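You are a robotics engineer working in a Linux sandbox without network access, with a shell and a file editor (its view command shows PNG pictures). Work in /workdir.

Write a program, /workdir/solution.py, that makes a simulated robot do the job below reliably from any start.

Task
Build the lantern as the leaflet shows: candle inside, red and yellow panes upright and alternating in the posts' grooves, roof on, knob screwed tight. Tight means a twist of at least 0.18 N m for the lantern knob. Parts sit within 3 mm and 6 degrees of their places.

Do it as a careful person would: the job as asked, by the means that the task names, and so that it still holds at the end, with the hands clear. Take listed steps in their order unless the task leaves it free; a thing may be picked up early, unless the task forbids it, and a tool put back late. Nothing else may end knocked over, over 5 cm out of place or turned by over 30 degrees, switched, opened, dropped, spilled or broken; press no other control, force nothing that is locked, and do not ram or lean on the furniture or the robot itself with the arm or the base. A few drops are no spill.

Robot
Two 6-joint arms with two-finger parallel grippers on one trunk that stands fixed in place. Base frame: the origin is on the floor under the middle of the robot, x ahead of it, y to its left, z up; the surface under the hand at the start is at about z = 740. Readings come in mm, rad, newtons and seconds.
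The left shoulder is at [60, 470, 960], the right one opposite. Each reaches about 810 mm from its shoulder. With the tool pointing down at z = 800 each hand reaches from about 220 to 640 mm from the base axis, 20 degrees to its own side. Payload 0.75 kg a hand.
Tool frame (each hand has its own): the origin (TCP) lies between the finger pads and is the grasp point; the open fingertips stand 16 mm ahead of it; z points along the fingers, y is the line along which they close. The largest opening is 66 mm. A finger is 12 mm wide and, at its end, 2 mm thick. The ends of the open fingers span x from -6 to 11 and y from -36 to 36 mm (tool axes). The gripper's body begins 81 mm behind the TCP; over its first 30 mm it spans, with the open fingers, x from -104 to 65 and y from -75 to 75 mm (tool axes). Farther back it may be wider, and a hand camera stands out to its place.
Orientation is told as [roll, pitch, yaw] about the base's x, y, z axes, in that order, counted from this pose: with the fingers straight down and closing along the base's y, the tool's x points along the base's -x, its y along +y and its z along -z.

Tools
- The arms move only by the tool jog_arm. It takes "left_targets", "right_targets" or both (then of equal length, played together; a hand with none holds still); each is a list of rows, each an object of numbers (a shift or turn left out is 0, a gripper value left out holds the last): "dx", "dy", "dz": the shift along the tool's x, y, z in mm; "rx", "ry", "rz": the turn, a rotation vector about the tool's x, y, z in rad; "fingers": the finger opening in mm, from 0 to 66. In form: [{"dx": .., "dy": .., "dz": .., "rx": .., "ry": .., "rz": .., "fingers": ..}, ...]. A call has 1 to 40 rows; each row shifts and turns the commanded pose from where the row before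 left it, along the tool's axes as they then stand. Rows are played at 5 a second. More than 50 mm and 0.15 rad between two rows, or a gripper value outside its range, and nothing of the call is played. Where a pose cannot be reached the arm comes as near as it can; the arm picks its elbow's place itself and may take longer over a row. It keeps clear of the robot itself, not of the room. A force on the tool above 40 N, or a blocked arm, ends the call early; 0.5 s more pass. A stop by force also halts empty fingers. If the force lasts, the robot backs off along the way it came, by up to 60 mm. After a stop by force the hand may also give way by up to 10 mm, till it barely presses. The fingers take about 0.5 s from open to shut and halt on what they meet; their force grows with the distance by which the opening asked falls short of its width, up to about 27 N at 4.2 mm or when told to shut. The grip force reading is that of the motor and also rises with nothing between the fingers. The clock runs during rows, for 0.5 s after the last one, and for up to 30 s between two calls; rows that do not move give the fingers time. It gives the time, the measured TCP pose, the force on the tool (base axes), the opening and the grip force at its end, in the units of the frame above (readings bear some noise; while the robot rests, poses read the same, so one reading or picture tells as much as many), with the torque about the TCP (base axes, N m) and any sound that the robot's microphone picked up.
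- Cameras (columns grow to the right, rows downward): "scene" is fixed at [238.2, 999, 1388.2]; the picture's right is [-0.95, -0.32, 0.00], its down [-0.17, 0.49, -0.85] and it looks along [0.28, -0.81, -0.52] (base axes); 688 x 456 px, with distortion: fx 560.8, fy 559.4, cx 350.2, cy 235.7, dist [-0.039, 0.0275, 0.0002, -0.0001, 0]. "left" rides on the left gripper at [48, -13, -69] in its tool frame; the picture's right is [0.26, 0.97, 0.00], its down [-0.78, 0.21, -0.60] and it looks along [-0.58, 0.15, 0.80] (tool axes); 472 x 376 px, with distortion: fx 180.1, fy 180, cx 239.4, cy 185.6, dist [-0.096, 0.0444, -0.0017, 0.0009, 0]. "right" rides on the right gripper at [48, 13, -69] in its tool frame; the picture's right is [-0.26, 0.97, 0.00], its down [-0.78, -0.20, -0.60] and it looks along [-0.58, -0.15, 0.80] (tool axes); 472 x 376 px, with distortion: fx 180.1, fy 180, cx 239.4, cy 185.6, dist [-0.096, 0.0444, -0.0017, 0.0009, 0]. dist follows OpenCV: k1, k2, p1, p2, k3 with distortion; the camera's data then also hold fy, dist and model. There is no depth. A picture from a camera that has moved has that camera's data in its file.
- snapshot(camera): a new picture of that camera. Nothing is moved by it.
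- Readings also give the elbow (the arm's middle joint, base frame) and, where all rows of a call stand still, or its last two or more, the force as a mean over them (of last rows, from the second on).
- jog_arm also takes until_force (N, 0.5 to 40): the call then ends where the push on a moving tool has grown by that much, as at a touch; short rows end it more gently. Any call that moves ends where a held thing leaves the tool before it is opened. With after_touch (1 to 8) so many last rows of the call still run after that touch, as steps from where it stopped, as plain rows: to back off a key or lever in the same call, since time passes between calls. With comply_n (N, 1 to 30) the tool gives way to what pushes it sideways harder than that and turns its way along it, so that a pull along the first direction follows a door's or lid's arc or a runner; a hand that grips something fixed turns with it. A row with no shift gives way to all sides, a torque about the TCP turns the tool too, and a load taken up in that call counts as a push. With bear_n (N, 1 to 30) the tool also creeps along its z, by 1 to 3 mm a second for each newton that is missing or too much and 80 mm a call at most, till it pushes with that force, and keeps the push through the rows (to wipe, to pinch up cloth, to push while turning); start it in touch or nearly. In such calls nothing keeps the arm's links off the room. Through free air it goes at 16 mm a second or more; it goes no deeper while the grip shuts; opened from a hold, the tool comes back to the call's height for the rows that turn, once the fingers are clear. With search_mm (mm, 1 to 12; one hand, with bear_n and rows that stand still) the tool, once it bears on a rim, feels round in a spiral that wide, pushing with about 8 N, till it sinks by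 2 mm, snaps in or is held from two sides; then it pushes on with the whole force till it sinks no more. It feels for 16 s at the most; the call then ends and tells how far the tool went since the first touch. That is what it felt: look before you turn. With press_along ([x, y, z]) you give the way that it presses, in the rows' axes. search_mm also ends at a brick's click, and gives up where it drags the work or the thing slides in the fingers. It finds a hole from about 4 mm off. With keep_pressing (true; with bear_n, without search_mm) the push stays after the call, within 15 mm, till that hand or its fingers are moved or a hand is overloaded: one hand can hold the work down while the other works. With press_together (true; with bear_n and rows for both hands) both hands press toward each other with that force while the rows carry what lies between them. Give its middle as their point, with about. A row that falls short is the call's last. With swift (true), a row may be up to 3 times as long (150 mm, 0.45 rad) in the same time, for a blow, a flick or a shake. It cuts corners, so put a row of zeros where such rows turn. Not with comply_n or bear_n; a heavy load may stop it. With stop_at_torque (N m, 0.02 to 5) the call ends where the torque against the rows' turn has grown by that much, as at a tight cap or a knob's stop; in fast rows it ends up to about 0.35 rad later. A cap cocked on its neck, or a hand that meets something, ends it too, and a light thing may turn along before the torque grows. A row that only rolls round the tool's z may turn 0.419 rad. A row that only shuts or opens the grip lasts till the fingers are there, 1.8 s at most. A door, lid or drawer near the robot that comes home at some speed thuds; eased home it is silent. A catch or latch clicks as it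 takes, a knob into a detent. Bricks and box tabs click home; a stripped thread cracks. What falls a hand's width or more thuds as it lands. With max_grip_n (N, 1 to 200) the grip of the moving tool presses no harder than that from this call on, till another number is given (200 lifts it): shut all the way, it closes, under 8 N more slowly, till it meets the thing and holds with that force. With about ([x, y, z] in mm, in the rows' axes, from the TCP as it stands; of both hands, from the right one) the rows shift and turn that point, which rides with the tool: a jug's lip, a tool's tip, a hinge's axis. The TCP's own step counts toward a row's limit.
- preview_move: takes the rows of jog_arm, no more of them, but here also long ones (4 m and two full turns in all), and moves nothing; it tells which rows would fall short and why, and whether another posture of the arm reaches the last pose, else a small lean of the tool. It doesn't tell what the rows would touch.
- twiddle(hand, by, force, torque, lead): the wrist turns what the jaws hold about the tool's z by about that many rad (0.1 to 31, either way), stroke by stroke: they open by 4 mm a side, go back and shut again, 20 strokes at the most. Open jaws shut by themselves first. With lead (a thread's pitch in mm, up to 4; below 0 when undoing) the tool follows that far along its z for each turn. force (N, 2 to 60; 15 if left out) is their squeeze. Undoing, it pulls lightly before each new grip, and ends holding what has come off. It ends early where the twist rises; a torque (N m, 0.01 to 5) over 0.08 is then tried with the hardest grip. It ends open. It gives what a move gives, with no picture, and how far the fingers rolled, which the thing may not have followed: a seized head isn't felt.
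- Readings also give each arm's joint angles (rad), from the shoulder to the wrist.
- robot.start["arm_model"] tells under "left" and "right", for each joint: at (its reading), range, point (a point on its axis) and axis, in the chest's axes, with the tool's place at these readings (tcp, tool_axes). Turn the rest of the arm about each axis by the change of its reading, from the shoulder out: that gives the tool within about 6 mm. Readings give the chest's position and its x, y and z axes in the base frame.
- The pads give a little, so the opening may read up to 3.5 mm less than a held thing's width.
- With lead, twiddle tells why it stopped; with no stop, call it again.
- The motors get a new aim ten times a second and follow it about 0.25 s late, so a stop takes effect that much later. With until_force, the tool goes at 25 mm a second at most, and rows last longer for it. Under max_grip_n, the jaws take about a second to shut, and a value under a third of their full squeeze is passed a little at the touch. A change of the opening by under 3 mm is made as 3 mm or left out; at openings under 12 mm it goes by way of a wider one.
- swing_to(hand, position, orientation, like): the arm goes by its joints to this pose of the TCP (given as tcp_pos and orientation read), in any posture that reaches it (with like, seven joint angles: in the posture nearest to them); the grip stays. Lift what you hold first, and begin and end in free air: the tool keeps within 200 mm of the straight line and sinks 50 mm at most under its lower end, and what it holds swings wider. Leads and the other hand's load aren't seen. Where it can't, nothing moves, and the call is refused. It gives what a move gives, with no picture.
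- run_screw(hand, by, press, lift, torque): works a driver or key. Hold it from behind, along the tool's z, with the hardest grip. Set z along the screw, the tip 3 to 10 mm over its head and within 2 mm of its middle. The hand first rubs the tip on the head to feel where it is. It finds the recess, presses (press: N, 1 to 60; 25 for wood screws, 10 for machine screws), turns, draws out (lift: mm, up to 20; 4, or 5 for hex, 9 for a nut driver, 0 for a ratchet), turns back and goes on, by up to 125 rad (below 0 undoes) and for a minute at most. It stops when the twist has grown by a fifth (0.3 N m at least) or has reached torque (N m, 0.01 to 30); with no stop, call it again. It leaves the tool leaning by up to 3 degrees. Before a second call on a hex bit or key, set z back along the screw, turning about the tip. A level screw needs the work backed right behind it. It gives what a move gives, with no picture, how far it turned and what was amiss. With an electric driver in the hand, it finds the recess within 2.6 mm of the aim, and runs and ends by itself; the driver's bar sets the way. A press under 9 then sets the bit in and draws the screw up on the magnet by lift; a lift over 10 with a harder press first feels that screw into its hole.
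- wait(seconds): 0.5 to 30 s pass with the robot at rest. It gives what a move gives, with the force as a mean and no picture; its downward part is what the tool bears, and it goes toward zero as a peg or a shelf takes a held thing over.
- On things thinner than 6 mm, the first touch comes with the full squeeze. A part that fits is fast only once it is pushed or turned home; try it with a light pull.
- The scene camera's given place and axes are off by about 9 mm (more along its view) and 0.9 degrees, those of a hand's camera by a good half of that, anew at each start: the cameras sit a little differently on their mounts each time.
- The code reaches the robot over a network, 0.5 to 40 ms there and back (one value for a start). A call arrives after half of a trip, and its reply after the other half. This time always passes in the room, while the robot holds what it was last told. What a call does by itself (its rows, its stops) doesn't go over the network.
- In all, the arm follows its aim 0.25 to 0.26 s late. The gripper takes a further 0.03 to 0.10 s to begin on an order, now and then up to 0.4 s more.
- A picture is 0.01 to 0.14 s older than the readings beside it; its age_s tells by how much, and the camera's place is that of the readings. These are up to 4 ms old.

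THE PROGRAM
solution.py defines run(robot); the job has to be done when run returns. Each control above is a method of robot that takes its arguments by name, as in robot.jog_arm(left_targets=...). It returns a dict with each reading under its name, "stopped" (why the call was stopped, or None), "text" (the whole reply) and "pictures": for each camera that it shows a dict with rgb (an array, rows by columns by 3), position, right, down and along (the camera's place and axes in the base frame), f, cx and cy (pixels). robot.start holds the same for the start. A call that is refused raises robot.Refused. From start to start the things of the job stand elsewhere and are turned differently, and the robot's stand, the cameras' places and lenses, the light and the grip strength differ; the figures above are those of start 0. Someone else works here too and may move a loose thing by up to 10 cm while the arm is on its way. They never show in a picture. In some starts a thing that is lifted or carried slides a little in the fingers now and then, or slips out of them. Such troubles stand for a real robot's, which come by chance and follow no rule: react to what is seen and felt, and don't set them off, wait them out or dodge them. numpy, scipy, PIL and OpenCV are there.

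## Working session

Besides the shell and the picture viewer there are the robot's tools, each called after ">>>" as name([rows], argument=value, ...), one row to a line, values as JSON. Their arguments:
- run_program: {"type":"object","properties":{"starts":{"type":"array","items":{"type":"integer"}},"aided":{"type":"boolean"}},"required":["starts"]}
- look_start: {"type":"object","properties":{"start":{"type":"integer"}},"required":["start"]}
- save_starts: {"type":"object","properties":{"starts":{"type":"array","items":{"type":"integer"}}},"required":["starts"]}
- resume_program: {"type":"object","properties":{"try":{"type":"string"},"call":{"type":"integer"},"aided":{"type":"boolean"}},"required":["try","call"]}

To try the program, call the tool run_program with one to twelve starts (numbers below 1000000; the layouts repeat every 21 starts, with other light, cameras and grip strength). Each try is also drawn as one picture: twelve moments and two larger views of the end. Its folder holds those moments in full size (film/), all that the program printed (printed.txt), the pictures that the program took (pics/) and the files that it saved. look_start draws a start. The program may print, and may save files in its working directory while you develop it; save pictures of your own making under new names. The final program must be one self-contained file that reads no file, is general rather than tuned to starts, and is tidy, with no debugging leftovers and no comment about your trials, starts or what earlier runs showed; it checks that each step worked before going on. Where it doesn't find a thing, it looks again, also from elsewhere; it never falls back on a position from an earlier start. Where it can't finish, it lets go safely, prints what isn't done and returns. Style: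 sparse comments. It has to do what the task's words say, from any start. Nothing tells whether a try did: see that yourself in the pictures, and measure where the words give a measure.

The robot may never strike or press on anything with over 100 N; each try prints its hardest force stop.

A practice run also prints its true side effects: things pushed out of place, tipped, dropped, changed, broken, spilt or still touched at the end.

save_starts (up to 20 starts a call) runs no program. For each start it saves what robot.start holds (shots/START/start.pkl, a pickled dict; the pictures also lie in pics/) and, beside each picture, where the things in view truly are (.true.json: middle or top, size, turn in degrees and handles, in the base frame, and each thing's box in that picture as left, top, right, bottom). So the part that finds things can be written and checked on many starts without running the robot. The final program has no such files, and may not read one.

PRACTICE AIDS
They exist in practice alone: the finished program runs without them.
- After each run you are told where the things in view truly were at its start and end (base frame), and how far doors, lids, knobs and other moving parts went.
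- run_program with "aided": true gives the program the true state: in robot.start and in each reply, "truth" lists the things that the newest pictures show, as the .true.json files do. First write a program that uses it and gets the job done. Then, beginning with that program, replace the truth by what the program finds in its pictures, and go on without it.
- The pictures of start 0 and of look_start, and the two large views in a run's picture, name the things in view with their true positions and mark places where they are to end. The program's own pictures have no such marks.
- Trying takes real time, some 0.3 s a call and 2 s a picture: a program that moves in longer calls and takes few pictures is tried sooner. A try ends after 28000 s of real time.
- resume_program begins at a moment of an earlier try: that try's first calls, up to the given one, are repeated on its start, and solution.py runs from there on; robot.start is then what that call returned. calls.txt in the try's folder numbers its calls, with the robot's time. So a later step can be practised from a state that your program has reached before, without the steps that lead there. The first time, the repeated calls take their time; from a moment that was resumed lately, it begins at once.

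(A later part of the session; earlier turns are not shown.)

>>> run_program(starts=[0,1,2,3,4,5], aided=true)

```text
start 0: the program crashed; ended at 133 s after 46 calls; force stops 1, the hardest at 40 N; side effects: lantern base is still touched; picture: runs/025_start0/film.png
truly, at the start (base frame, mm): lantern base middle [613.0, 146.0, 840.0], turned -8.0 degrees; battery candle middle [643.0, -92.0, 775.0], turned 0.0 degrees; lantern post middle [364.0, 408.0, 811.0], turned -175.0 degrees; lantern post middle [369.0, 354.0, 811.0], turned -175.0 degrees; lantern post middle [374.0, 299.0, 811.0], turned -175.0 degrees; lantern post middle [413.0, 413.0, 811.0], turned -175.0 degrees; lantern post middle [419.0, 358.0, 811.0], turned -175.0 degrees; lantern post middle [424.0, 304.0, 811.0], turned -175.0 degrees; yellow lantern pane middle [354.0, 11.0, 802.0], turned -82.0 degrees; red lantern pane middle [366.0, -81.0, 802.0], turned -82.0 degrees; yellow lantern pane middle [379.0, -173.0, 802.0], turned -82.0 degrees; red lantern pane middle [417.0, 20.0, 802.0], turned -82.0 degrees; yellow lantern pane middle [430.0, -72.0, 802.0], turned -82.0 degrees; red lantern pane middle [443.0, -164.0, 802.0], turned -82.0 degrees; lantern roof middle [671.0, 443.0, 768.0], turned -77.0 degrees; lantern knob middle [564.0, -122.0, 754.0], turned 33.0 degrees
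truly, at the end (base frame, mm): lantern base middle [588.0, 160.0, 900.0], turned -13.0 degrees; battery candle middle [643.0, -92.0, 775.0], turned 0.0 degrees; lantern post middle [364.0, 408.0, 811.0], turned -175.0 degrees; lantern post middle [369.0, 354.0, 811.0], turned -175.0 degrees; lantern post middle [374.0, 299.0, 811.0], turned -175.0 degrees; lantern post middle [413.0, 413.0, 811.0], turned -175.0 degrees; lantern post middle [419.0, 358.0, 811.0], turned -175.0 degrees; lantern post middle [424.0, 304.0, 811.0], turned -175.0 degrees; yellow lantern pane middle [354.0, 11.0, 802.0], turned -82.0 degrees; red lantern pane middle [366.0, -81.0, 802.0], turned -82.0 degrees; yellow lantern pane middle [379.0, -173.0, 802.0], turned -82.0 degrees; red lantern pane middle [417.0, 20.0, 802.0], turned -82.0 degrees; yellow lantern pane middle [430.0, -72.0, 802.0], turned -82.0 degrees; red lantern pane middle [443.0, -164.0, 802.0], turned -82.0 degrees; lantern roof middle [671.0, 443.0, 768.0], turned -77.0 degrees; lantern knob middle [564.0, -122.0, 754.0], turned 33.0 degrees
  TROUBLE 45 the left arm was stopped: stopped in row 8 (left hand): the force on the tool passed its limit at
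END n=46 t=132.6 cpu=33

Traceback (most recent call last):
  File "solution.py", line 7, in run
    try: LN.run(rec)
         ~~~~~~^^^^^
  File "/workdir/dev/lantern.py", line 2034, in run
    job.build()
    ~~~~~~~~~^^
  File "/workdir/dev/lantern.py", line 2020, in build
    self.next_step()()
    ~~~~~~~~~~~~~~~~^^
  File "/workdir/dev/lantern.py", line 1881, in place_base
    self.shift(self.choose([self.base], BASE_HANDLING, self.site @ turns(6)) or self.set_aside(self.base, BASE_HANDLING))
               ~~~~~~~~~~~^^^^^^^^^^^^^^^^^^^^^^^^^^^^^^^^^^^^^^^^^^^^^^^^^^
  File "/workdir/dev/lantern.py", line 1594, in choose
    if not handling.level or self.can_carry(after[last.arm], body, last, targets[k], entry or 10):
                             ~~~~~~~~~~~~~~^^^^^^^^^^^^^^^^^^^^^^^^^^^^^^^^^^^^^^^^^^^^^^^^^^^^^^
  File "/workdir/dev/lantern.py", line 1570, in can_carry
    return Route(space, grasp.hold.width, self.bulk(body, G), level=True).find(*ends, 25) is not None
           ~~~~~~~~~~~~~~~~~~~~~~~~~~~~~~~~~~~~~~~~~~~~~~~~~~~~~~~~~~~~~~~~~~~^^^^^^^^^^^
  File "/workdir/dev/lantern.py", line 979, in find
    heights = [-np.inf, min(ups[0], downs[0]) + 60, *np.arange(floor, max(ups[-1], downs[-1]) + 40, 40)]
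                                                     ~~~~~~~~~^^^^^^^^^^^^^^^^^^^^^^^^^^^^^^^^^^^^^^^^^
ValueError: arange: cannot compute length

start 1: the program ran to its end; ended at 710 s after 351 calls; force stops 0; side effects: lantern pane0 is still touched; picture: runs/025_start1/film.png
truly, at the start (base frame, mm): lantern base middle [545.0, 167.0, 840.0], turned -120.0 degrees; battery candle middle [320.0, 146.0, 775.0], turned -98.0 degrees; lantern post middle [338.0, 455.0, 811.0], turned 179.0 degrees; lantern post middle [337.0, 400.0, 811.0], turned 179.0 degrees; lantern post middle [336.0, 345.0, 811.0], turned 179.0 degrees; lantern post middle [388.0, 454.0, 811.0], turned 179.0 degrees; lantern post middle [387.0, 399.0, 811.0], turned 179.0 degrees; lantern post middle [386.0, 344.0, 811.0], turned 179.0 degrees; yellow lantern pane middle [380.0, -83.0, 802.0], turned -64.0 degrees; red lantern pane middle [421.0, -166.0, 802.0], turned -64.0 degrees; yellow lantern pane middle [462.0, -250.0, 802.0], turned -64.0 degrees; red lantern pane middle [437.0, -55.0, 802.0], turned -64.0 degrees; yellow lantern pane middle [478.0, -138.0, 802.0], turned -64.0 degrees; red lantern pane middle [519.0, -222.0, 802.0], turned -64.0 degrees; lantern roof middle [591.0, 455.0, 768.0], turned 92.0 degrees; lantern knob middle [684.0, -180.0, 754.0], turned 49.0 degrees
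truly, at the end (base frame, mm): lantern base middle [453.0, 192.0, 840.0], turned -161.0 degrees; battery candle middle [452.0, 192.0, 805.0], turned 76.0 degrees; lantern post middle [569.0, 345.0, 749.0], turned 75.0 degrees; lantern post middle [440.0, 121.0, 817.0], turned -100.0 degrees; lantern post middle [508.0, 145.0, 817.0], turned -43.0 degrees; lantern post middle [521.0, 216.0, 817.0], turned 22.0 degrees; lantern post middle [399.0, 239.0, 817.0], turned 139.0 degrees; lantern post middle [385.0, 168.0, 817.0], turned -160.0 degrees; yellow lantern pane middle [305.0, 515.0, 1002.0], turned 0.0 degrees; red lantern pane middle [421.0, -166.0, 802.0], turned -64.0 degrees; yellow lantern pane middle [461.0, -250.0, 802.0], turned -64.0 degrees; red lantern pane middle [437.0, -55.0, 802.0], turned -64.0 degrees; yellow lantern pane middle [478.0, -138.0, 802.0], turned -64.0 degrees; red lantern pane middle [519.0, -222.0, 802.0], turned -64.0 degrees; lantern roof middle [591.0, 455.0, 768.0], turned 92.0 degrees; lantern knob middle [684.0, -180.0, 754.0], turned 49.0 degrees
  TROUBLE 339 the pane 0 sticks @mount_pane/fit/insert/push_home
  TROUBLE 350 the pane 0 sticks @mount_pane/fit/insert/push_home
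Not done: panes, roof, knob, tightening; the pane 0 sticks.
END n=351 t=709.9 cpu=89

start 2: the program ran to its end; ended at 883 s after 421 calls; force stops 0; side effects: none; picture: runs/025_start2/film.png
truly, at the start (base frame, mm): lantern base middle [382.0, 6.0, 840.0], turned 177.0 degrees; battery candle middle [587.0, -21.0, 775.0], turned -146.0 degrees; lantern post middle [313.0, 357.0, 811.0], turned 174.0 degrees; lantern post middle [307.0, 303.0, 811.0], turned 174.0 degrees; lantern post middle [302.0, 248.0, 811.0], turned 174.0 degrees; lantern post middle [362.0, 353.0, 811.0], turned 174.0 degrees; lantern post middle [357.0, 298.0, 811.0], turned 174.0 degrees; lantern post middle [352.0, 243.0, 811.0], turned 174.0 degrees; yellow lantern pane middle [430.0, -259.0, 802.0], turned -69.0 degrees; red lantern pane middle [464.0, -345.0, 802.0], turned -69.0 degrees; yellow lantern pane middle [497.0, -432.0, 802.0], turned -69.0 degrees; red lantern pane middle [490.0, -235.0, 802.0], turned -69.0 degrees; yellow lantern pane middle [523.0, -322.0, 802.0], turned -69.0 degrees; red lantern pane middle [557.0, -409.0, 802.0], turned -69.0 degrees; lantern roof middle [587.0, 280.0, 768.0], turned 64.0 degrees; lantern knob middle [597.0, -110.0, 754.0], turned 103.0 degrees
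truly, at the end (base frame, mm): lantern base middle [350.0, 89.0, 840.0], turned -171.0 degrees; lantern post middle [279.0, 77.0, 817.0], turned -171.0 degrees; lantern post middle [304.0, 144.0, 817.0], turned 129.0 degrees; red lantern pane middle [339.0, 150.0, 824.0], turned -171.0 degrees; yellow lantern pane middle [292.0, 111.0, 824.0], turned 69.0 degrees; lantern roof middle [350.0, 88.0, 900.0], turned 9.0 degrees; lantern knob middle [597.0, -110.0, 754.0], turned 103.0 degrees; post holder middle [332.0, 300.0, 752.0], turned -96.0 degrees; pane holder middle [496.0, -333.0, 751.0], turned -69.0 degrees
  TROUBLE 418 a part is out of reach @mount_knob/mount/fit
  TROUBLE 419 a part is out of reach @mount_knob/mount/fit
Not done: knob, tightening; a part is out of reach.
END n=421 t=883.1 cpu=112

start 3: the program ran to its end; ended at 605 s after 312 calls; force stops 0; side effects: none; picture: runs/025_start3/film.png
truly, at the start (base frame, mm): lantern base middle [589.0, 158.0, 840.0], turned -22.0 degrees; battery candle middle [677.0, -71.0, 775.0], turned -94.0 degrees; lantern post middle [384.0, 459.0, 811.0], turned 178.0 degrees; lantern post middle [382.0, 404.0, 811.0], turned 178.0 degrees; lantern post middle [379.0, 349.0, 811.0], turned 178.0 degrees; lantern post middle [434.0, 457.0, 811.0], turned 178.0 degrees; lantern post middle [432.0, 402.0, 811.0], turned 178.0 degrees; lantern post middle [429.0, 347.0, 811.0], turned 178.0 degrees; yellow lantern pane middle [379.0, -18.0, 802.0], turned -89.0 degrees; red lantern pane middle [379.0, -111.0, 802.0], turned -89.0 degrees; yellow lantern pane middle [380.0, -204.0, 802.0], turned -89.0 degrees; red lantern pane middle [443.0, -17.0, 802.0], turned -89.0 degrees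; yellow lantern pane middle [443.0, -110.0, 802.0], turned -89.0 degrees; red lantern pane middle [444.0, -203.0, 802.0], turned -89.0 degrees; lantern roof middle [603.0, 462.0, 768.0], turned 84.0 degrees; lantern knob middle [527.0, -315.0, 754.0], turned 34.0 degrees
truly, at the end (base frame, mm): lantern base middle [442.0, 182.0, 840.0], turned 19.0 degrees; battery candle middle [442.0, 182.0, 805.0], turned -75.0 degrees; lantern post middle [455.0, 252.0, 817.0], turned 79.0 degrees; lantern post middle [374.0, 158.0, 817.0], turned -160.0 degrees; lantern post middle [428.0, 111.0, 817.0], turned -101.0 degrees; lantern post middle [510.0, 206.0, 817.0], turned 20.0 degrees; lantern post middle [387.0, 228.0, 817.0], turned 140.0 degrees; lantern post middle [497.0, 135.0, 817.0], turned -41.0 degrees; yellow lantern pane middle [379.0, -18.0, 802.0], turned -89.0 degrees; red lantern pane middle [379.0, -111.0, 802.0], turned -89.0 degrees; yellow lantern pane middle [380.0, -204.0, 802.0], turned -89.0 degrees; red lantern pane middle [443.0, -17.0, 802.0], turned -89.0 degrees; yellow lantern pane middle [443.0, -110.0, 802.0], turned -89.0 degrees; red lantern pane middle [444.0, -203.0, 802.0], turned -89.0 degrees; lantern roof middle [603.0, 462.0, 768.0], turned 84.0 degrees; lantern knob middle [527.0, -315.0, 754.0], turned 34.0 degrees
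  TROUBLE 309 no search yet @recover/find
  TROUBLE 310 no search yet @recover/find
Not done: panes, roof, knob, tightening; no search yet.
END n=312 t=605.0 cpu=76

start 4: the program ran to its end; ended at 948 s after 458 calls; force stops 0; side effects: lantern pane2 is still touched; picture: runs/025_start4/film.png
truly, at the start (base frame, mm): lantern base middle [488.0, 102.0, 840.0], turned -81.0 degrees; battery candle middle [640.0, -6.0, 775.0], turned -72.0 degrees; lantern post middle [379.0, 413.0, 811.0], turned 174.0 degrees; lantern post middle [373.0, 359.0, 811.0], turned 174.0 degrees; lantern post middle [368.0, 304.0, 811.0], turned 174.0 degrees; lantern post middle [429.0, 408.0, 811.0], turned 174.0 degrees; lantern post middle [423.0, 353.0, 811.0], turned 174.0 degrees; lantern post middle [417.0, 299.0, 811.0], turned 174.0 degrees; yellow lantern pane middle [486.0, -104.0, 802.0], turned -90.0 degrees; red lantern pane middle [487.0, -197.0, 802.0], turned -90.0 degrees; yellow lantern pane middle [488.0, -290.0, 802.0], turned -90.0 degrees; red lantern pane middle [550.0, -103.0, 802.0], turned -90.0 degrees; yellow lantern pane middle [551.0, -196.0, 802.0], turned -90.0 degrees; red lantern pane middle [552.0, -289.0, 802.0], turned -90.0 degrees; lantern roof middle [606.0, 352.0, 768.0], turned 172.0 degrees; lantern knob middle [418.0, -294.0, 754.0], turned 179.0 degrees
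truly, at the end (base frame, mm): lantern base middle [417.0, 138.0, 840.0], turned -40.0 degrees; battery candle middle [416.0, 137.0, 805.0], turned 21.0 degrees; lantern post middle [429.0, 209.0, 817.0], turned 80.0 degrees; lantern post middle [349.0, 113.0, 817.0], turned -162.0 degrees; lantern post middle [404.0, 67.0, 817.0], turned -100.0 degrees; lantern post middle [484.0, 163.0, 817.0], turned 20.0 degrees; lantern post middle [361.0, 184.0, 817.0], turned 142.0 degrees; lantern post middle [472.0, 92.0, 817.0], turned -40.0 degrees; yellow lantern pane middle [486.0, -104.0, 802.0], turned -90.0 degrees; red lantern pane middle [487.0, -197.0, 802.0], turned -90.0 degrees; yellow lantern pane middle [333.0, 513.0, 993.0], turned 180.0 degrees; red lantern pane middle [550.0, -103.0, 802.0], turned -90.0 degrees; yellow lantern pane middle [551.0, -196.0, 802.0], turned -90.0 degrees; red lantern pane middle [396.0, 197.0, 824.0], turned -160.0 degrees; lantern roof middle [606.0, 352.0, 768.0], turned 172.0 degrees; lantern knob middle [418.0, -294.0, 754.0], turned 179.0 degrees
  TROUBLE 445 the pane 2 sticks @mount_pane/fit/insert/push_home
  TROUBLE 457 the pane 2 sticks @mount_pane/fit/insert/push_home
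Not done: panes, roof, knob, tightening; the pane 2 sticks.
END n=458 t=947.9 cpu=128

start 5: the program ran to its end; ended at 543 s after 253 calls; force stops 0; side effects: none; picture: runs/025_start5/film.png
truly, at the start (base frame, mm): lantern base middle [446.0, 83.0, 840.0], turned -160.0 degrees; battery candle middle [681.0, 83.0, 775.0], turned -178.0 degrees; lantern post middle [401.0, 359.0, 811.0], turned -178.0 degrees; lantern post middle [403.0, 304.0, 811.0], turned -178.0 degrees; lantern post middle [404.0, 249.0, 811.0], turned -178.0 degrees; lantern post middle [451.0, 360.0, 811.0], turned -178.0 degrees; lantern post middle [453.0, 305.0, 811.0], turned -178.0 degrees; lantern post middle [454.0, 250.0, 811.0], turned -178.0 degrees; yellow lantern pane middle [588.0, -196.0, 802.0], turned -102.0 degrees; red lantern pane middle [568.0, -286.0, 802.0], turned -102.0 degrees; yellow lantern pane middle [549.0, -377.0, 802.0], turned -102.0 degrees; red lantern pane middle [651.0, -209.0, 802.0], turned -102.0 degrees; yellow lantern pane middle [631.0, -300.0, 802.0], turned -102.0 degrees; red lantern pane middle [611.0, -391.0, 802.0], turned -102.0 degrees; lantern roof middle [639.0, 379.0, 768.0], turned 89.0 degrees; lantern knob middle [416.0, -78.0, 754.0], turned -40.0 degrees
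truly, at the end (base frame, mm): lantern base middle [401.0, 100.0, 840.0], turned -169.0 degrees; battery candle middle [401.0, 99.0, 805.0], turned -130.0 degrees; lantern post middle [424.0, 168.0, 817.0], turned 70.0 degrees; lantern post middle [354.0, 154.0, 817.0], turned 132.0 degrees; lantern post middle [448.0, 45.0, 817.0], turned -48.0 degrees; lantern post middle [472.0, 113.0, 817.0], turned 11.0 degrees; lantern post middle [331.0, 86.0, 817.0], turned -169.0 degrees; lantern post middle [378.0, 31.0, 817.0], turned -109.0 degrees; yellow lantern pane middle [588.0, -196.0, 802.0], turned -102.0 degrees; red lantern pane middle [568.0, -286.0, 802.0], turned -102.0 degrees; yellow lantern pane middle [549.0, -377.0, 802.0], turned -102.0 degrees; red lantern pane middle [651.0, -209.0, 802.0], turned -102.0 degrees; yellow lantern pane middle [631.0, -300.0, 802.0], turned -102.0 degrees; red lantern pane middle [611.0, -391.0, 802.0], turned -102.0 degrees; lantern roof middle [639.0, 379.0, 768.0], turned 89.0 degrees; lantern knob middle [408.0, -126.0, 755.0], turned -135.0 degrees
  TROUBLE 251 no search yet @recover/find
  TROUBLE 252 no search yet @recover/find
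Not done: panes, roof, knob, tightening; no search yet.
END n=253 t=542.6 cpu=97
```

```bash
cd /workdir/runs; for s in 0 1 3 4 5; do echo "== $s"; grep -n 'TROUBLE\|STOP\|REACH' 025_start$s/out.txt | cut -c1-170 | head -4; done; echo; sed -n '/redness/,$p' 025_start0/out.txt | cut -c1-200| head -14; echo; for s in 0 1 2 3 4 5; do grep -c 'fetch post' 025_start$s/out.txt;  sed -n '/fetch post/,/fetch pane/p' 025_start$s/out.txt | grep -c insp; done | tr '\n' ' '
```

```text
== 0
10:   STOP 45 jog_arm stopped in row 8 (left hand): the force on the tool passed its limit at 40 N (the readings are from after the stop); the commanded pose is now the m
11:  TROUBLE 45 the left arm was stopped: stopped in row 8 (left hand): the force on the tool passed its limit at 40 N (the readings are from after the stop); the command
== 1
89:  TROUBLE 226 the pane 0 sticks @mount_pane/fit/insert/push_home
98:  TROUBLE 238 the pane 0 sticks @mount_pane/fit/insert/push_home
108:  TROUBLE 252 the pane 0 sticks @mount_pane/fit/insert/push_home
117:  TROUBLE 264 the pane 0 sticks @mount_pane/fit/insert/push_home
== 3
143:  TROUBLE 300 the pane 0 is not where it was @mount_pane/fit/fetch/take/sight
144:  TROUBLE 301 no search yet @recover/find
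145:  TROUBLE 302 no search yet @recover/find
146:  TROUBLE 303 no search yet @recover/find
== 4
144:  TROUBLE 314 the pane 2 sticks @mount_pane/fit/insert/push_home
154:  TROUBLE 328 the pane 2 sticks @mount_pane/fit/insert/push_home
163:  TROUBLE 341 the pane 2 sticks @mount_pane/fit/insert/push_home
174:  TROUBLE 357 the pane 2 sticks @mount_pane/fit/insert/push_home
== 5
110:  TROUBLE 240 the post 1 is not where it was @mount_post/fit/insert/sight
111:  TROUBLE 243 no search yet @recover/find
112:  TROUBLE 244 no search yet @recover/find
113:  TROUBLE 245 no search yet @recover/find

    redness [0.32 0.71 0.28 0.44 0.3  0.6 ]
site [446. 174.] cost 3.3 now inf
fetch base 0.6 l-30 [446. 174. 740.]
   shut n=43 t=126 err=[ 0.6  1.1 -0.1] w=5.8
   STOP 45 jog_arm stopped in row 8 (left hand): the force on the tool passed its limit at 40 N (the readings are from after the stop); the commanded pose is now the mea
  TROUBLE 45 the left arm was stopped: stopped in row 8 (left hand): the force on the tool passed its limit at 40 N (the readings are from after the stop); the commanded pose is now the measured one @
site [446. 174.] cost 3.0 now inf
END n=46 t=132.6 cpu=33

0 0 6 6 6 7 6 12 6 9 6 7 
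```

```bash
cd /workdir/runs; grep -v over 025_start1/out.txt | sed -n '/fetch post/,/seated post/p' | cut -c1-100 | grep -B1 -A1 'insp\|seated' | grep -v 'shut\|^--' | cut -c4- | head -48
```

```text
 sight ['post 2'] 1.0 [0.97 0.67]
insp inhand=[-0.5 -0.2  2.8  1.1  0.3  0.3] fit=0.67/62
tried    t=225 tip=[0.5 0.3 7.3] rot=[-0.1 -0.2  0.1] Fz=2.6
home     t=228 tip=[ 1.7 -0.   2.4] rot=[ 0.1 -0.5 -0. ] Fz=13.0
seated post 2 [-0.7 -0.  -0.2] 0.96/34
ch post 3 0.3 l0 [520. 220. 769.]
 sight ['post 3'] 1.0 [0.97 0.59]
insp inhand=[-0.9 -0.8  1.6 -1.1  0.6  0.2] fit=0.59/59
tried    t=264 tip=[-1.5 -0.2  8.2] rot=[ 0.1  0.3 -0.1] Fz=2.9
home     t=267 tip=[-1.  -0.7  1.2] rot=[-0.1  0.2 -0.1] Fz=12.6
seated post 3 [ 0.6 -0.1 -0. ] 0.94/47
ch post 1 0.2 l0 [441. 126. 769.]
 sight ['post 1'] 1.0 [0.93 0.73]
insp inhand=[-1.   0.2  1.   0.2  0.8 -0.8] fit=0.73/64
tried    t=306 tip=[ 1.1 -0.   8.4] rot=[-0.1 -0.4  0.1] Fz=2.5
home     t=308 tip=[2.  1.3 0.8] rot=[ 0.2 -0.4  0.1] Fz=10.5
seated post 1 [-0.4 -0.3 -1.1] 1.00/30
ch post 0 0.3 l0 [468. 265. 769.]
 sight ['post 0'] 1.0 [0.96 0.68]
insp inhand=[-1.4 -0.1  1.9 -0.7  0.8  0.4] fit=0.68/60
tried    t=347 tip=[-0.5 -0.6  8.8] rot=[-0.4  0.  -0.2] Fz=2.7
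home     t=350 tip=[-1.6 -2.9  2.4] rot=[-0.6  0.4 -0.2] Fz=12.0
seated post 0 [ 0.4 -0.4 -0. ] 0.90/49
ch post 5 0.3 l0 [385. 171. 769.]
 sight ['post 5'] 1.0 [1.   0.91]
insp inhand=[-1.1  0.6 -0.5  0.2  0.5  0.5] fit=0.91/61
tried    t=381 tip=[-0.7 -1.   8. ] rot=[-0.1  0.1  0. ] Fz=3.1
home     t=384 tip=[-1.4 -0.6 -0.5] rot=[-0.1  0.2 -0. ] Fz=9.4
seated post 5 [-1.8 -0.4 -1.5] 0.92/27
ch post 4 0.4 l0 [398. 240. 769.]
 sight ['post 4'] 1.0 [1.  0.8]
insp inhand=[-0.8  0.2 -0.1 -0.   0.6 -0.4] fit=0.80/54
tried    t=417 tip=[-0.4 -0.2  7.4] rot=[-0.1  0.2 -0.1] Fz=3.8
home     t=419 tip=[-0.9 -0.3  0.5] rot=[-0.1  0.4 -0.3] Fz=8.2
seated post 4 [-1.8 -0.4 -1.4] 0.95/28
```

```bash
cd /workdir && wc -l src/*.py dev/*.py && ls runs | tail -20
```

```text
   206 src/a_geom.py
    53 src/b_shapes.py
   328 src/c_vision.py
   240 src/d_arm.py
   162 src/e_space.py
   179 src/f_cell.py
   258 src/f_find.py
   160 src/g_plans.py
   154 src/h_skills.py
   281 src/i_job.py
    31 dev/an.py
    12 dev/an1.py
    13 dev/an2.py
    14 dev/an3.py
    10 dev/an4.py
    17 dev/an5.py
     8 dev/build.py
    13 dev/cc.py
    13 dev/cv1.py
    18 dev/cv2_.py
    12 dev/cv3.py
    11 dev/cv4.py
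    15 dev/cv5.py
    25 dev/data.py
    93 dev/dbg.py
    28 dev/dc.py
    16 dev/dc2.py
    11 dev/dc3.py
    24 dev/dr.py
     3 dev/ed.py
    20 dev/err1.py
    39 dev/err2.py
     8 dev/err3.py
    18 dev/fing.py
    29 dev/fing2.py
    20 dev/fing3.py
    16 dev/fr1.py
     7 dev/fr2.py
    23 dev/fr3.py
    20 dev/g1.py
    34 dev/g2.py
    10 dev/g3.py
    17 dev/g4.py
    18 dev/g5.py
    15 dev/geo0.py
    31 dev/geo1.py
    40 dev/geo2.py
    18 dev/jr.py
    65 dev/kin.py
  2039 dev/lantern.py
    30 dev/lay.py
    45 dev/mock.py
    12 dev/mont.py
    15 dev/plot.py
    10 dev/probe.py
    25 dev/rp.py
    28 dev/sv.py
    36 dev/sv2.py
    21 dev/t1.py
   134 dev/vis.py
  5251 total
022_start8
022_start9
023_start0
023_start12
023_start14
023_start15
023_start2
023_start3
023_start5
023_start6
023_start7
023_start9
024_start17
024_start19
025_start0
025_start1
025_start2
025_start3
025_start4
025_start5
```

```bash
cd /workdir && cat src/a_geom.py src/b_shapes.py
```

```text
"""Builds the festival lantern: candle, posts, panes, roof, knob. Lengths in mm, angles in rad."""
from collections import Counter
from contextlib import contextmanager, suppress
from functools import lru_cache
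from heapq import heappop, heappush
from itertools import islice

import cv2
import numpy as np
from scipy.spatial import ConvexHull
from scipy.spatial.distance import cdist
from scipy.spatial.transform import Rotation

TABLE_Z = 740.0
SIXTH = np.pi / 3
UP = np.array([0.0, 0.0, 1.0])
DOWN = np.diag([-1.0, 1.0, -1.0])


class Trouble(Exception):
    """A step did not work."""


class Lost(Trouble):
    def __init__(self, body):
        super().__init__(f'the {body.name} is not where it was')
        body.missing = True


# ---------------------------------------------------------------- geometry

def rx(a):
    c, s = np.cos(a), np.sin(a)
    return np.array([[1, 0, 0], [0, c, -s], [0, s, c]])


def ry(a):
    c, s = np.cos(a), np.sin(a)
    return np.array([[c, 0, s], [0, 1, 0], [-s, 0, c]])


def rz(a):
    c, s = np.cos(a), np.sin(a)
    return np.array([[c, -s, 0], [s, c, 0], [0, 0, 1]])


def mat(v):
    return cv2.Rodrigues(np.array(v, float))[0]


def rv(R):
    return Rotation.from_matrix(R).as_rotvec()


def tf(p=(0, 0, 0), R=None):
    T = np.eye(4)
    T[:3, 3] = p
    if R is not None:
        T[:3, :3] = R
    return T


def turn(R):
    return tf(R=R)


def lift(z):
    return tf((0, 0, z))


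def inv(T):
    return tf(-T[:3, :3].T @ T[:3, 3], T[:3, :3].T)


def apply(T, X):
    return np.asarray(X) @ T[:3, :3].T + T[:3, 3]


def flat(x, y, yaw, z=TABLE_Z):
    return tf((x, y, z), rz(yaw))


def yaw_of(T):
    return np.arctan2(T[1, 0], T[0, 0])


def twist(A, B):
    """Shift and turn, in room axes, that take pose A to pose B."""
    S = B[:3, :3] @ A[:3, :3].T
    return np.r_[B[:3, 3] - A[:3, 3], rv(S)]


def between(A, B, t):
    d = twist(A, B) * t
    return tf(A[:3, 3] + d[:3], mat(d[3:]) @ A[:3, :3])


def norm(v):
    return np.linalg.norm(v, axis=-1)


def unit(v):
    v = np.asarray(v, float)
    return v / np.maximum(norm(v), 1e-12)[..., None]


def leaning(p, heading, tilt, roll=0.0):
    """A tool pose. Without roll the fingers close level; a tilt above 0 puts the camera low."""
    return tf(p, rz(heading) @ rx(roll) @ ry(-tilt) @ DOWN)


def lean_of(T):
    heading, roll = np.arctan2(-T[0, 1], T[1, 1]), np.arcsin(np.clip(T[2, 1], -1, 1))
    z = T[:3, 2] @ rz(heading) @ rx(roll)
    return heading, np.arctan2(z[0], -z[2]), roll


def first(pair):
    return pair[0]


def circle(n):
    return np.arange(n) * 2 * np.pi / n


def turns(n):
    return np.array([turn(rz(a)) for a in circle(n)])


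def wrap(a, period=2 * np.pi):
    return (a + period / 2) % period - period / 2


def grid(*axes):
    return np.stack(np.meshgrid(*axes, indexing='ij'), -1).reshape(-1, len(axes))


def ring(r, n):
    return r * np.c_[np.cos(circle(n)), np.sin(circle(n))]


def rect(length, width, x=0.0, y=0.0):
    return np.array([[1, -1], [1, 1], [-1, 1], [-1, -1]]) * [length / 2, width / 2] + [x, y]


class Solid:
    """A convex prism or frustum. Its edges are looked for in pictures unless it is mute."""

    def __init__(self, poly, z0, z1, colour, top=None, at=None, smooth=False, mute=False, lid=None):
        n = len(poly)
        lo = np.c_[poly, np.broadcast_to(z0, n)].astype(float)
        hi = np.c_[poly if top is None else top, np.broadcast_to(z1, n)].astype(float)
        if at is not None:
            lo, hi = apply(at, lo), apply(at, hi)
        i = np.arange(n)
        j = np.roll(i, -1)
        sides = unit(np.cross(hi[j] - lo, hi - lo[j]))
        up, down = (unit(np.cross(v[n // 3] - v[0], v[2 * n // 3] - v[0])) for v in (hi, lo))
        self.normals = np.vstack([sides, up, -down])
        self.offsets = np.r_[(sides * lo).sum(1), up @ hi[0], -down @ lo[0]]
        light = np.full(n + 2, .85) if smooth else .75 + .25 * np.clip(self.normals[:, 2], 0, 1)
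        self.colour, self.colours = colour, np.outer(light, colour)
        self.colours[n] = lid or self.colours[n]
        self.corners = np.vstack([lo, hi])
        k = 0 if mute else 3 * n
        self.a = np.vstack([hi, lo, lo[j]])[:k]
        self.b = np.vstack([hi[j], lo[j], hi[j]])[:k]
        self.n1 = self.normals[np.r_[i, i, i]][:k]
        self.n2 = self.normals[np.r_[[n] * n, [n + 1] * n, j]][:k]
        self.smooth = np.r_[[False] * 2 * n, [smooth] * n][:k]


class Shape:
    def __init__(self, *solids):
        self.solids = solids
        for key in ('a', 'b', 'n1', 'n2', 'smooth', 'corners'):
            setattr(self, key, np.concatenate([getattr(s, key) for s in solids]))
        self.middle = (self.corners.min(0) + self.corners.max(0)) / 2
        self.radius = norm(self.corners - self.middle).max()
        along = [np.linspace(a, b, int(norm(b - a) / 9) + 2) for a, b in zip(self.a, self.b)]
        points = np.vstack([self.corners, *along])
        self.points = points[np.unique(np.round(points / 5), axis=0, return_index=True)[1]]


def cast(scene, eye, rays):
    """Where the rays eye + t * ray first hit one of the (shape, pose) pairs, and the colour there."""
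    t = np.full(len(rays), 1e9)
    colour = np.ones((len(rays), 3))
    ways = unit(rays)
    for shape, T in scene:
        to_middle = apply(T, shape.middle) - eye
        near = np.flatnonzero(to_middle @ to_middle - (ways @ to_middle) ** 2 < shape.radius ** 2)
        if not len(near):
            continue
        origin = (eye - T[:3, 3]) @ T[:3, :3]
        local = (rays[near] @ T[:3, :3]).T
        for solid in shape.solids:
            slope = solid.normals @ local
            slope[np.abs(slope) < 1e-12] = 1e-12
            u = (solid.offsets - solid.normals @ origin)[:, None] / slope
            entries = np.where(slope < 0, u, -1e9)
            enter, leave = entries.max(0), np.where(slope > 0, u, 1e9).min(0)
            hit = (enter < leave) & (leave > 0) & (enter < t[near])
            t[near[hit]] = enter[hit]
            colour[near[hit]] = solid.colours[entries[:, hit].argmax(0)]
    return t, colour
# ---------------------------------------------------------------- the parts

# Colours are relative to the white of the table; ANY stands for one that cannot be foreseen.
WOOD, GOLD, RED, PINE = (.5, .26, .22), (.82, .6, .15), (.8, .16, .1), (.9, .73, .5)
YELLOW, WAX, STEEL = (1.05, .85, .42), (1.13, 1.06, .95), (.7, .68, .65)
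BLACK, GREY, ANY = (.05, .03, .03), (.2, .19, .18), (np.nan,) * 3

DECK, ROD_TOP, POST_RING = 29.0, 200.0, 72.0
TENON, POST_TOP = 14.0, 112.0
PANE_WIDTH, PANE_HEIGHT = 62.0, 108.0
CANDLE_HEIGHT, ROOF_HEIGHT = 70.0, 56.0


def lathe(colour, *profile, sides=16, lid=None):
    return [Solid(ring(r0, sides), z0, z1, colour, top=ring(r1, sides), smooth=True, lid=lid)
            for (r0, z0), (r1, z1) in zip(profile, profile[1:])]


BASE = Shape(
    Solid(ring(100, 6), 0, 5.9, GOLD), Solid(ring(92.9, 6), 5.9, DECK, WOOD),
    *lathe(STEEL, (3, DECK), (3, ROD_TOP), sides=12),
    *[Solid(rect(11.7, 7.6, POST_RING), DECK - 1, DECK + .02, BLACK, at=turn(rz(a))) for a in circle(6)])
ROOF = Shape(
    Solid(ring(104.7, 6), 9.2, 38, RED, top=ring(17, 6)), *lathe(GOLD, (17, 33), (17, ROOF_HEIGHT), sides=24),
    *[Solid(rect(14, 5, 105), 3, 16, GOLD, at=turn(rz(a)), mute=True) for a in circle(6)])
POST_RACK = Shape(Solid(rect(100.2, 170), 0, 22.3, PINE))
PANE_RACK = Shape(Solid(rect(270.2, 110), 0, 20.3, PINE))
POST = Shape(*[Solid(section, 0, POST_TOP, WOOD) for section in (
    [(9, -5.2), (9, 5.2), (0, 10.4), (0, -10.4)], [(0, 10.4), (-2.8, 8.8), (0, 4)], [(0, -4), (-2.8, -8.8), (0, -10.4)],
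    [(-3.7, -2.5), (-3.7, 2.5), (-6.2, 6.8), (-9, 5.2), (-9, -5.2), (-6.2, -6.8)],
    [(0, -4.6), (0, 4.6), (-3.8, 2.5), (-3.8, -2.5)])],
    Solid(rect(11, 7), 2 - TENON, 0, WOOD), Solid(rect(7.5, 3.5), -TENON, 2 - TENON, WOOD, top=rect(11, 7)))
PANES = {colour: Shape(Solid(rect(PANE_WIDTH, 3), 0, PANE_HEIGHT, colour)) for colour in (RED, YELLOW, ANY)}
CANDLE = Shape(
    *lathe(GOLD, (16.8, 0), (16.8, 15.2)), *lathe(WAX, (16.2, 15.2), (16.2, CANDLE_HEIGHT), lid=(1.15, 1.12, 1.08)),
    *lathe(GREY, (3.7, CANDLE_HEIGHT - 1), (3.7, CANDLE_HEIGHT + .02), sides=12))
KNOB = Shape(*lathe(GOLD, (13.8, 0), (13.8, 18.2), (6.4, 25.5), (7.8, 32), (.6, 40.4)),
             *lathe(BLACK, (3.6, -.02), (3.6, 1), sides=12))
STAND = Shape(Solid(rect(400, 1400, -6), 0, 843, ANY),
              *[Solid(rect(260, 220, 45, y), 843, 895, ANY) for y in (470, -470)])


def finger_section(side, x0, x1, y0, y1):
    return rect(x1 - x0, y1 - y0, (x0 + x1) / 2, side * (y0 + y1) / 2)


FINGERTIPS = {side: Shape(
    Solid(finger_section(side, -12, 14.4, 3, 14.8), -14, 16, GREY, top=finger_section(side, -1.4, 8.5, .1, 1.6)),
    Solid(finger_section(side, -14, 16, 2, 17), -20, -13, ANY, mute=True)) for side in (1, -1)}
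FINGERS = {side: Shape(
    Solid(finger_section(side, -26, 26, 5, 31), -48, 16, ANY, top=finger_section(side, -1.4, 8.5, 0, 1.6)),
    Solid(finger_section(side, -26, 31, 4, 29), -62, -44, ANY, top=finger_section(side, -26, 27, 4, 31)),
    Solid(finger_section(side, -26, 38, -2, 24), -85, -60, ANY)) for side in (1, -1)}
```

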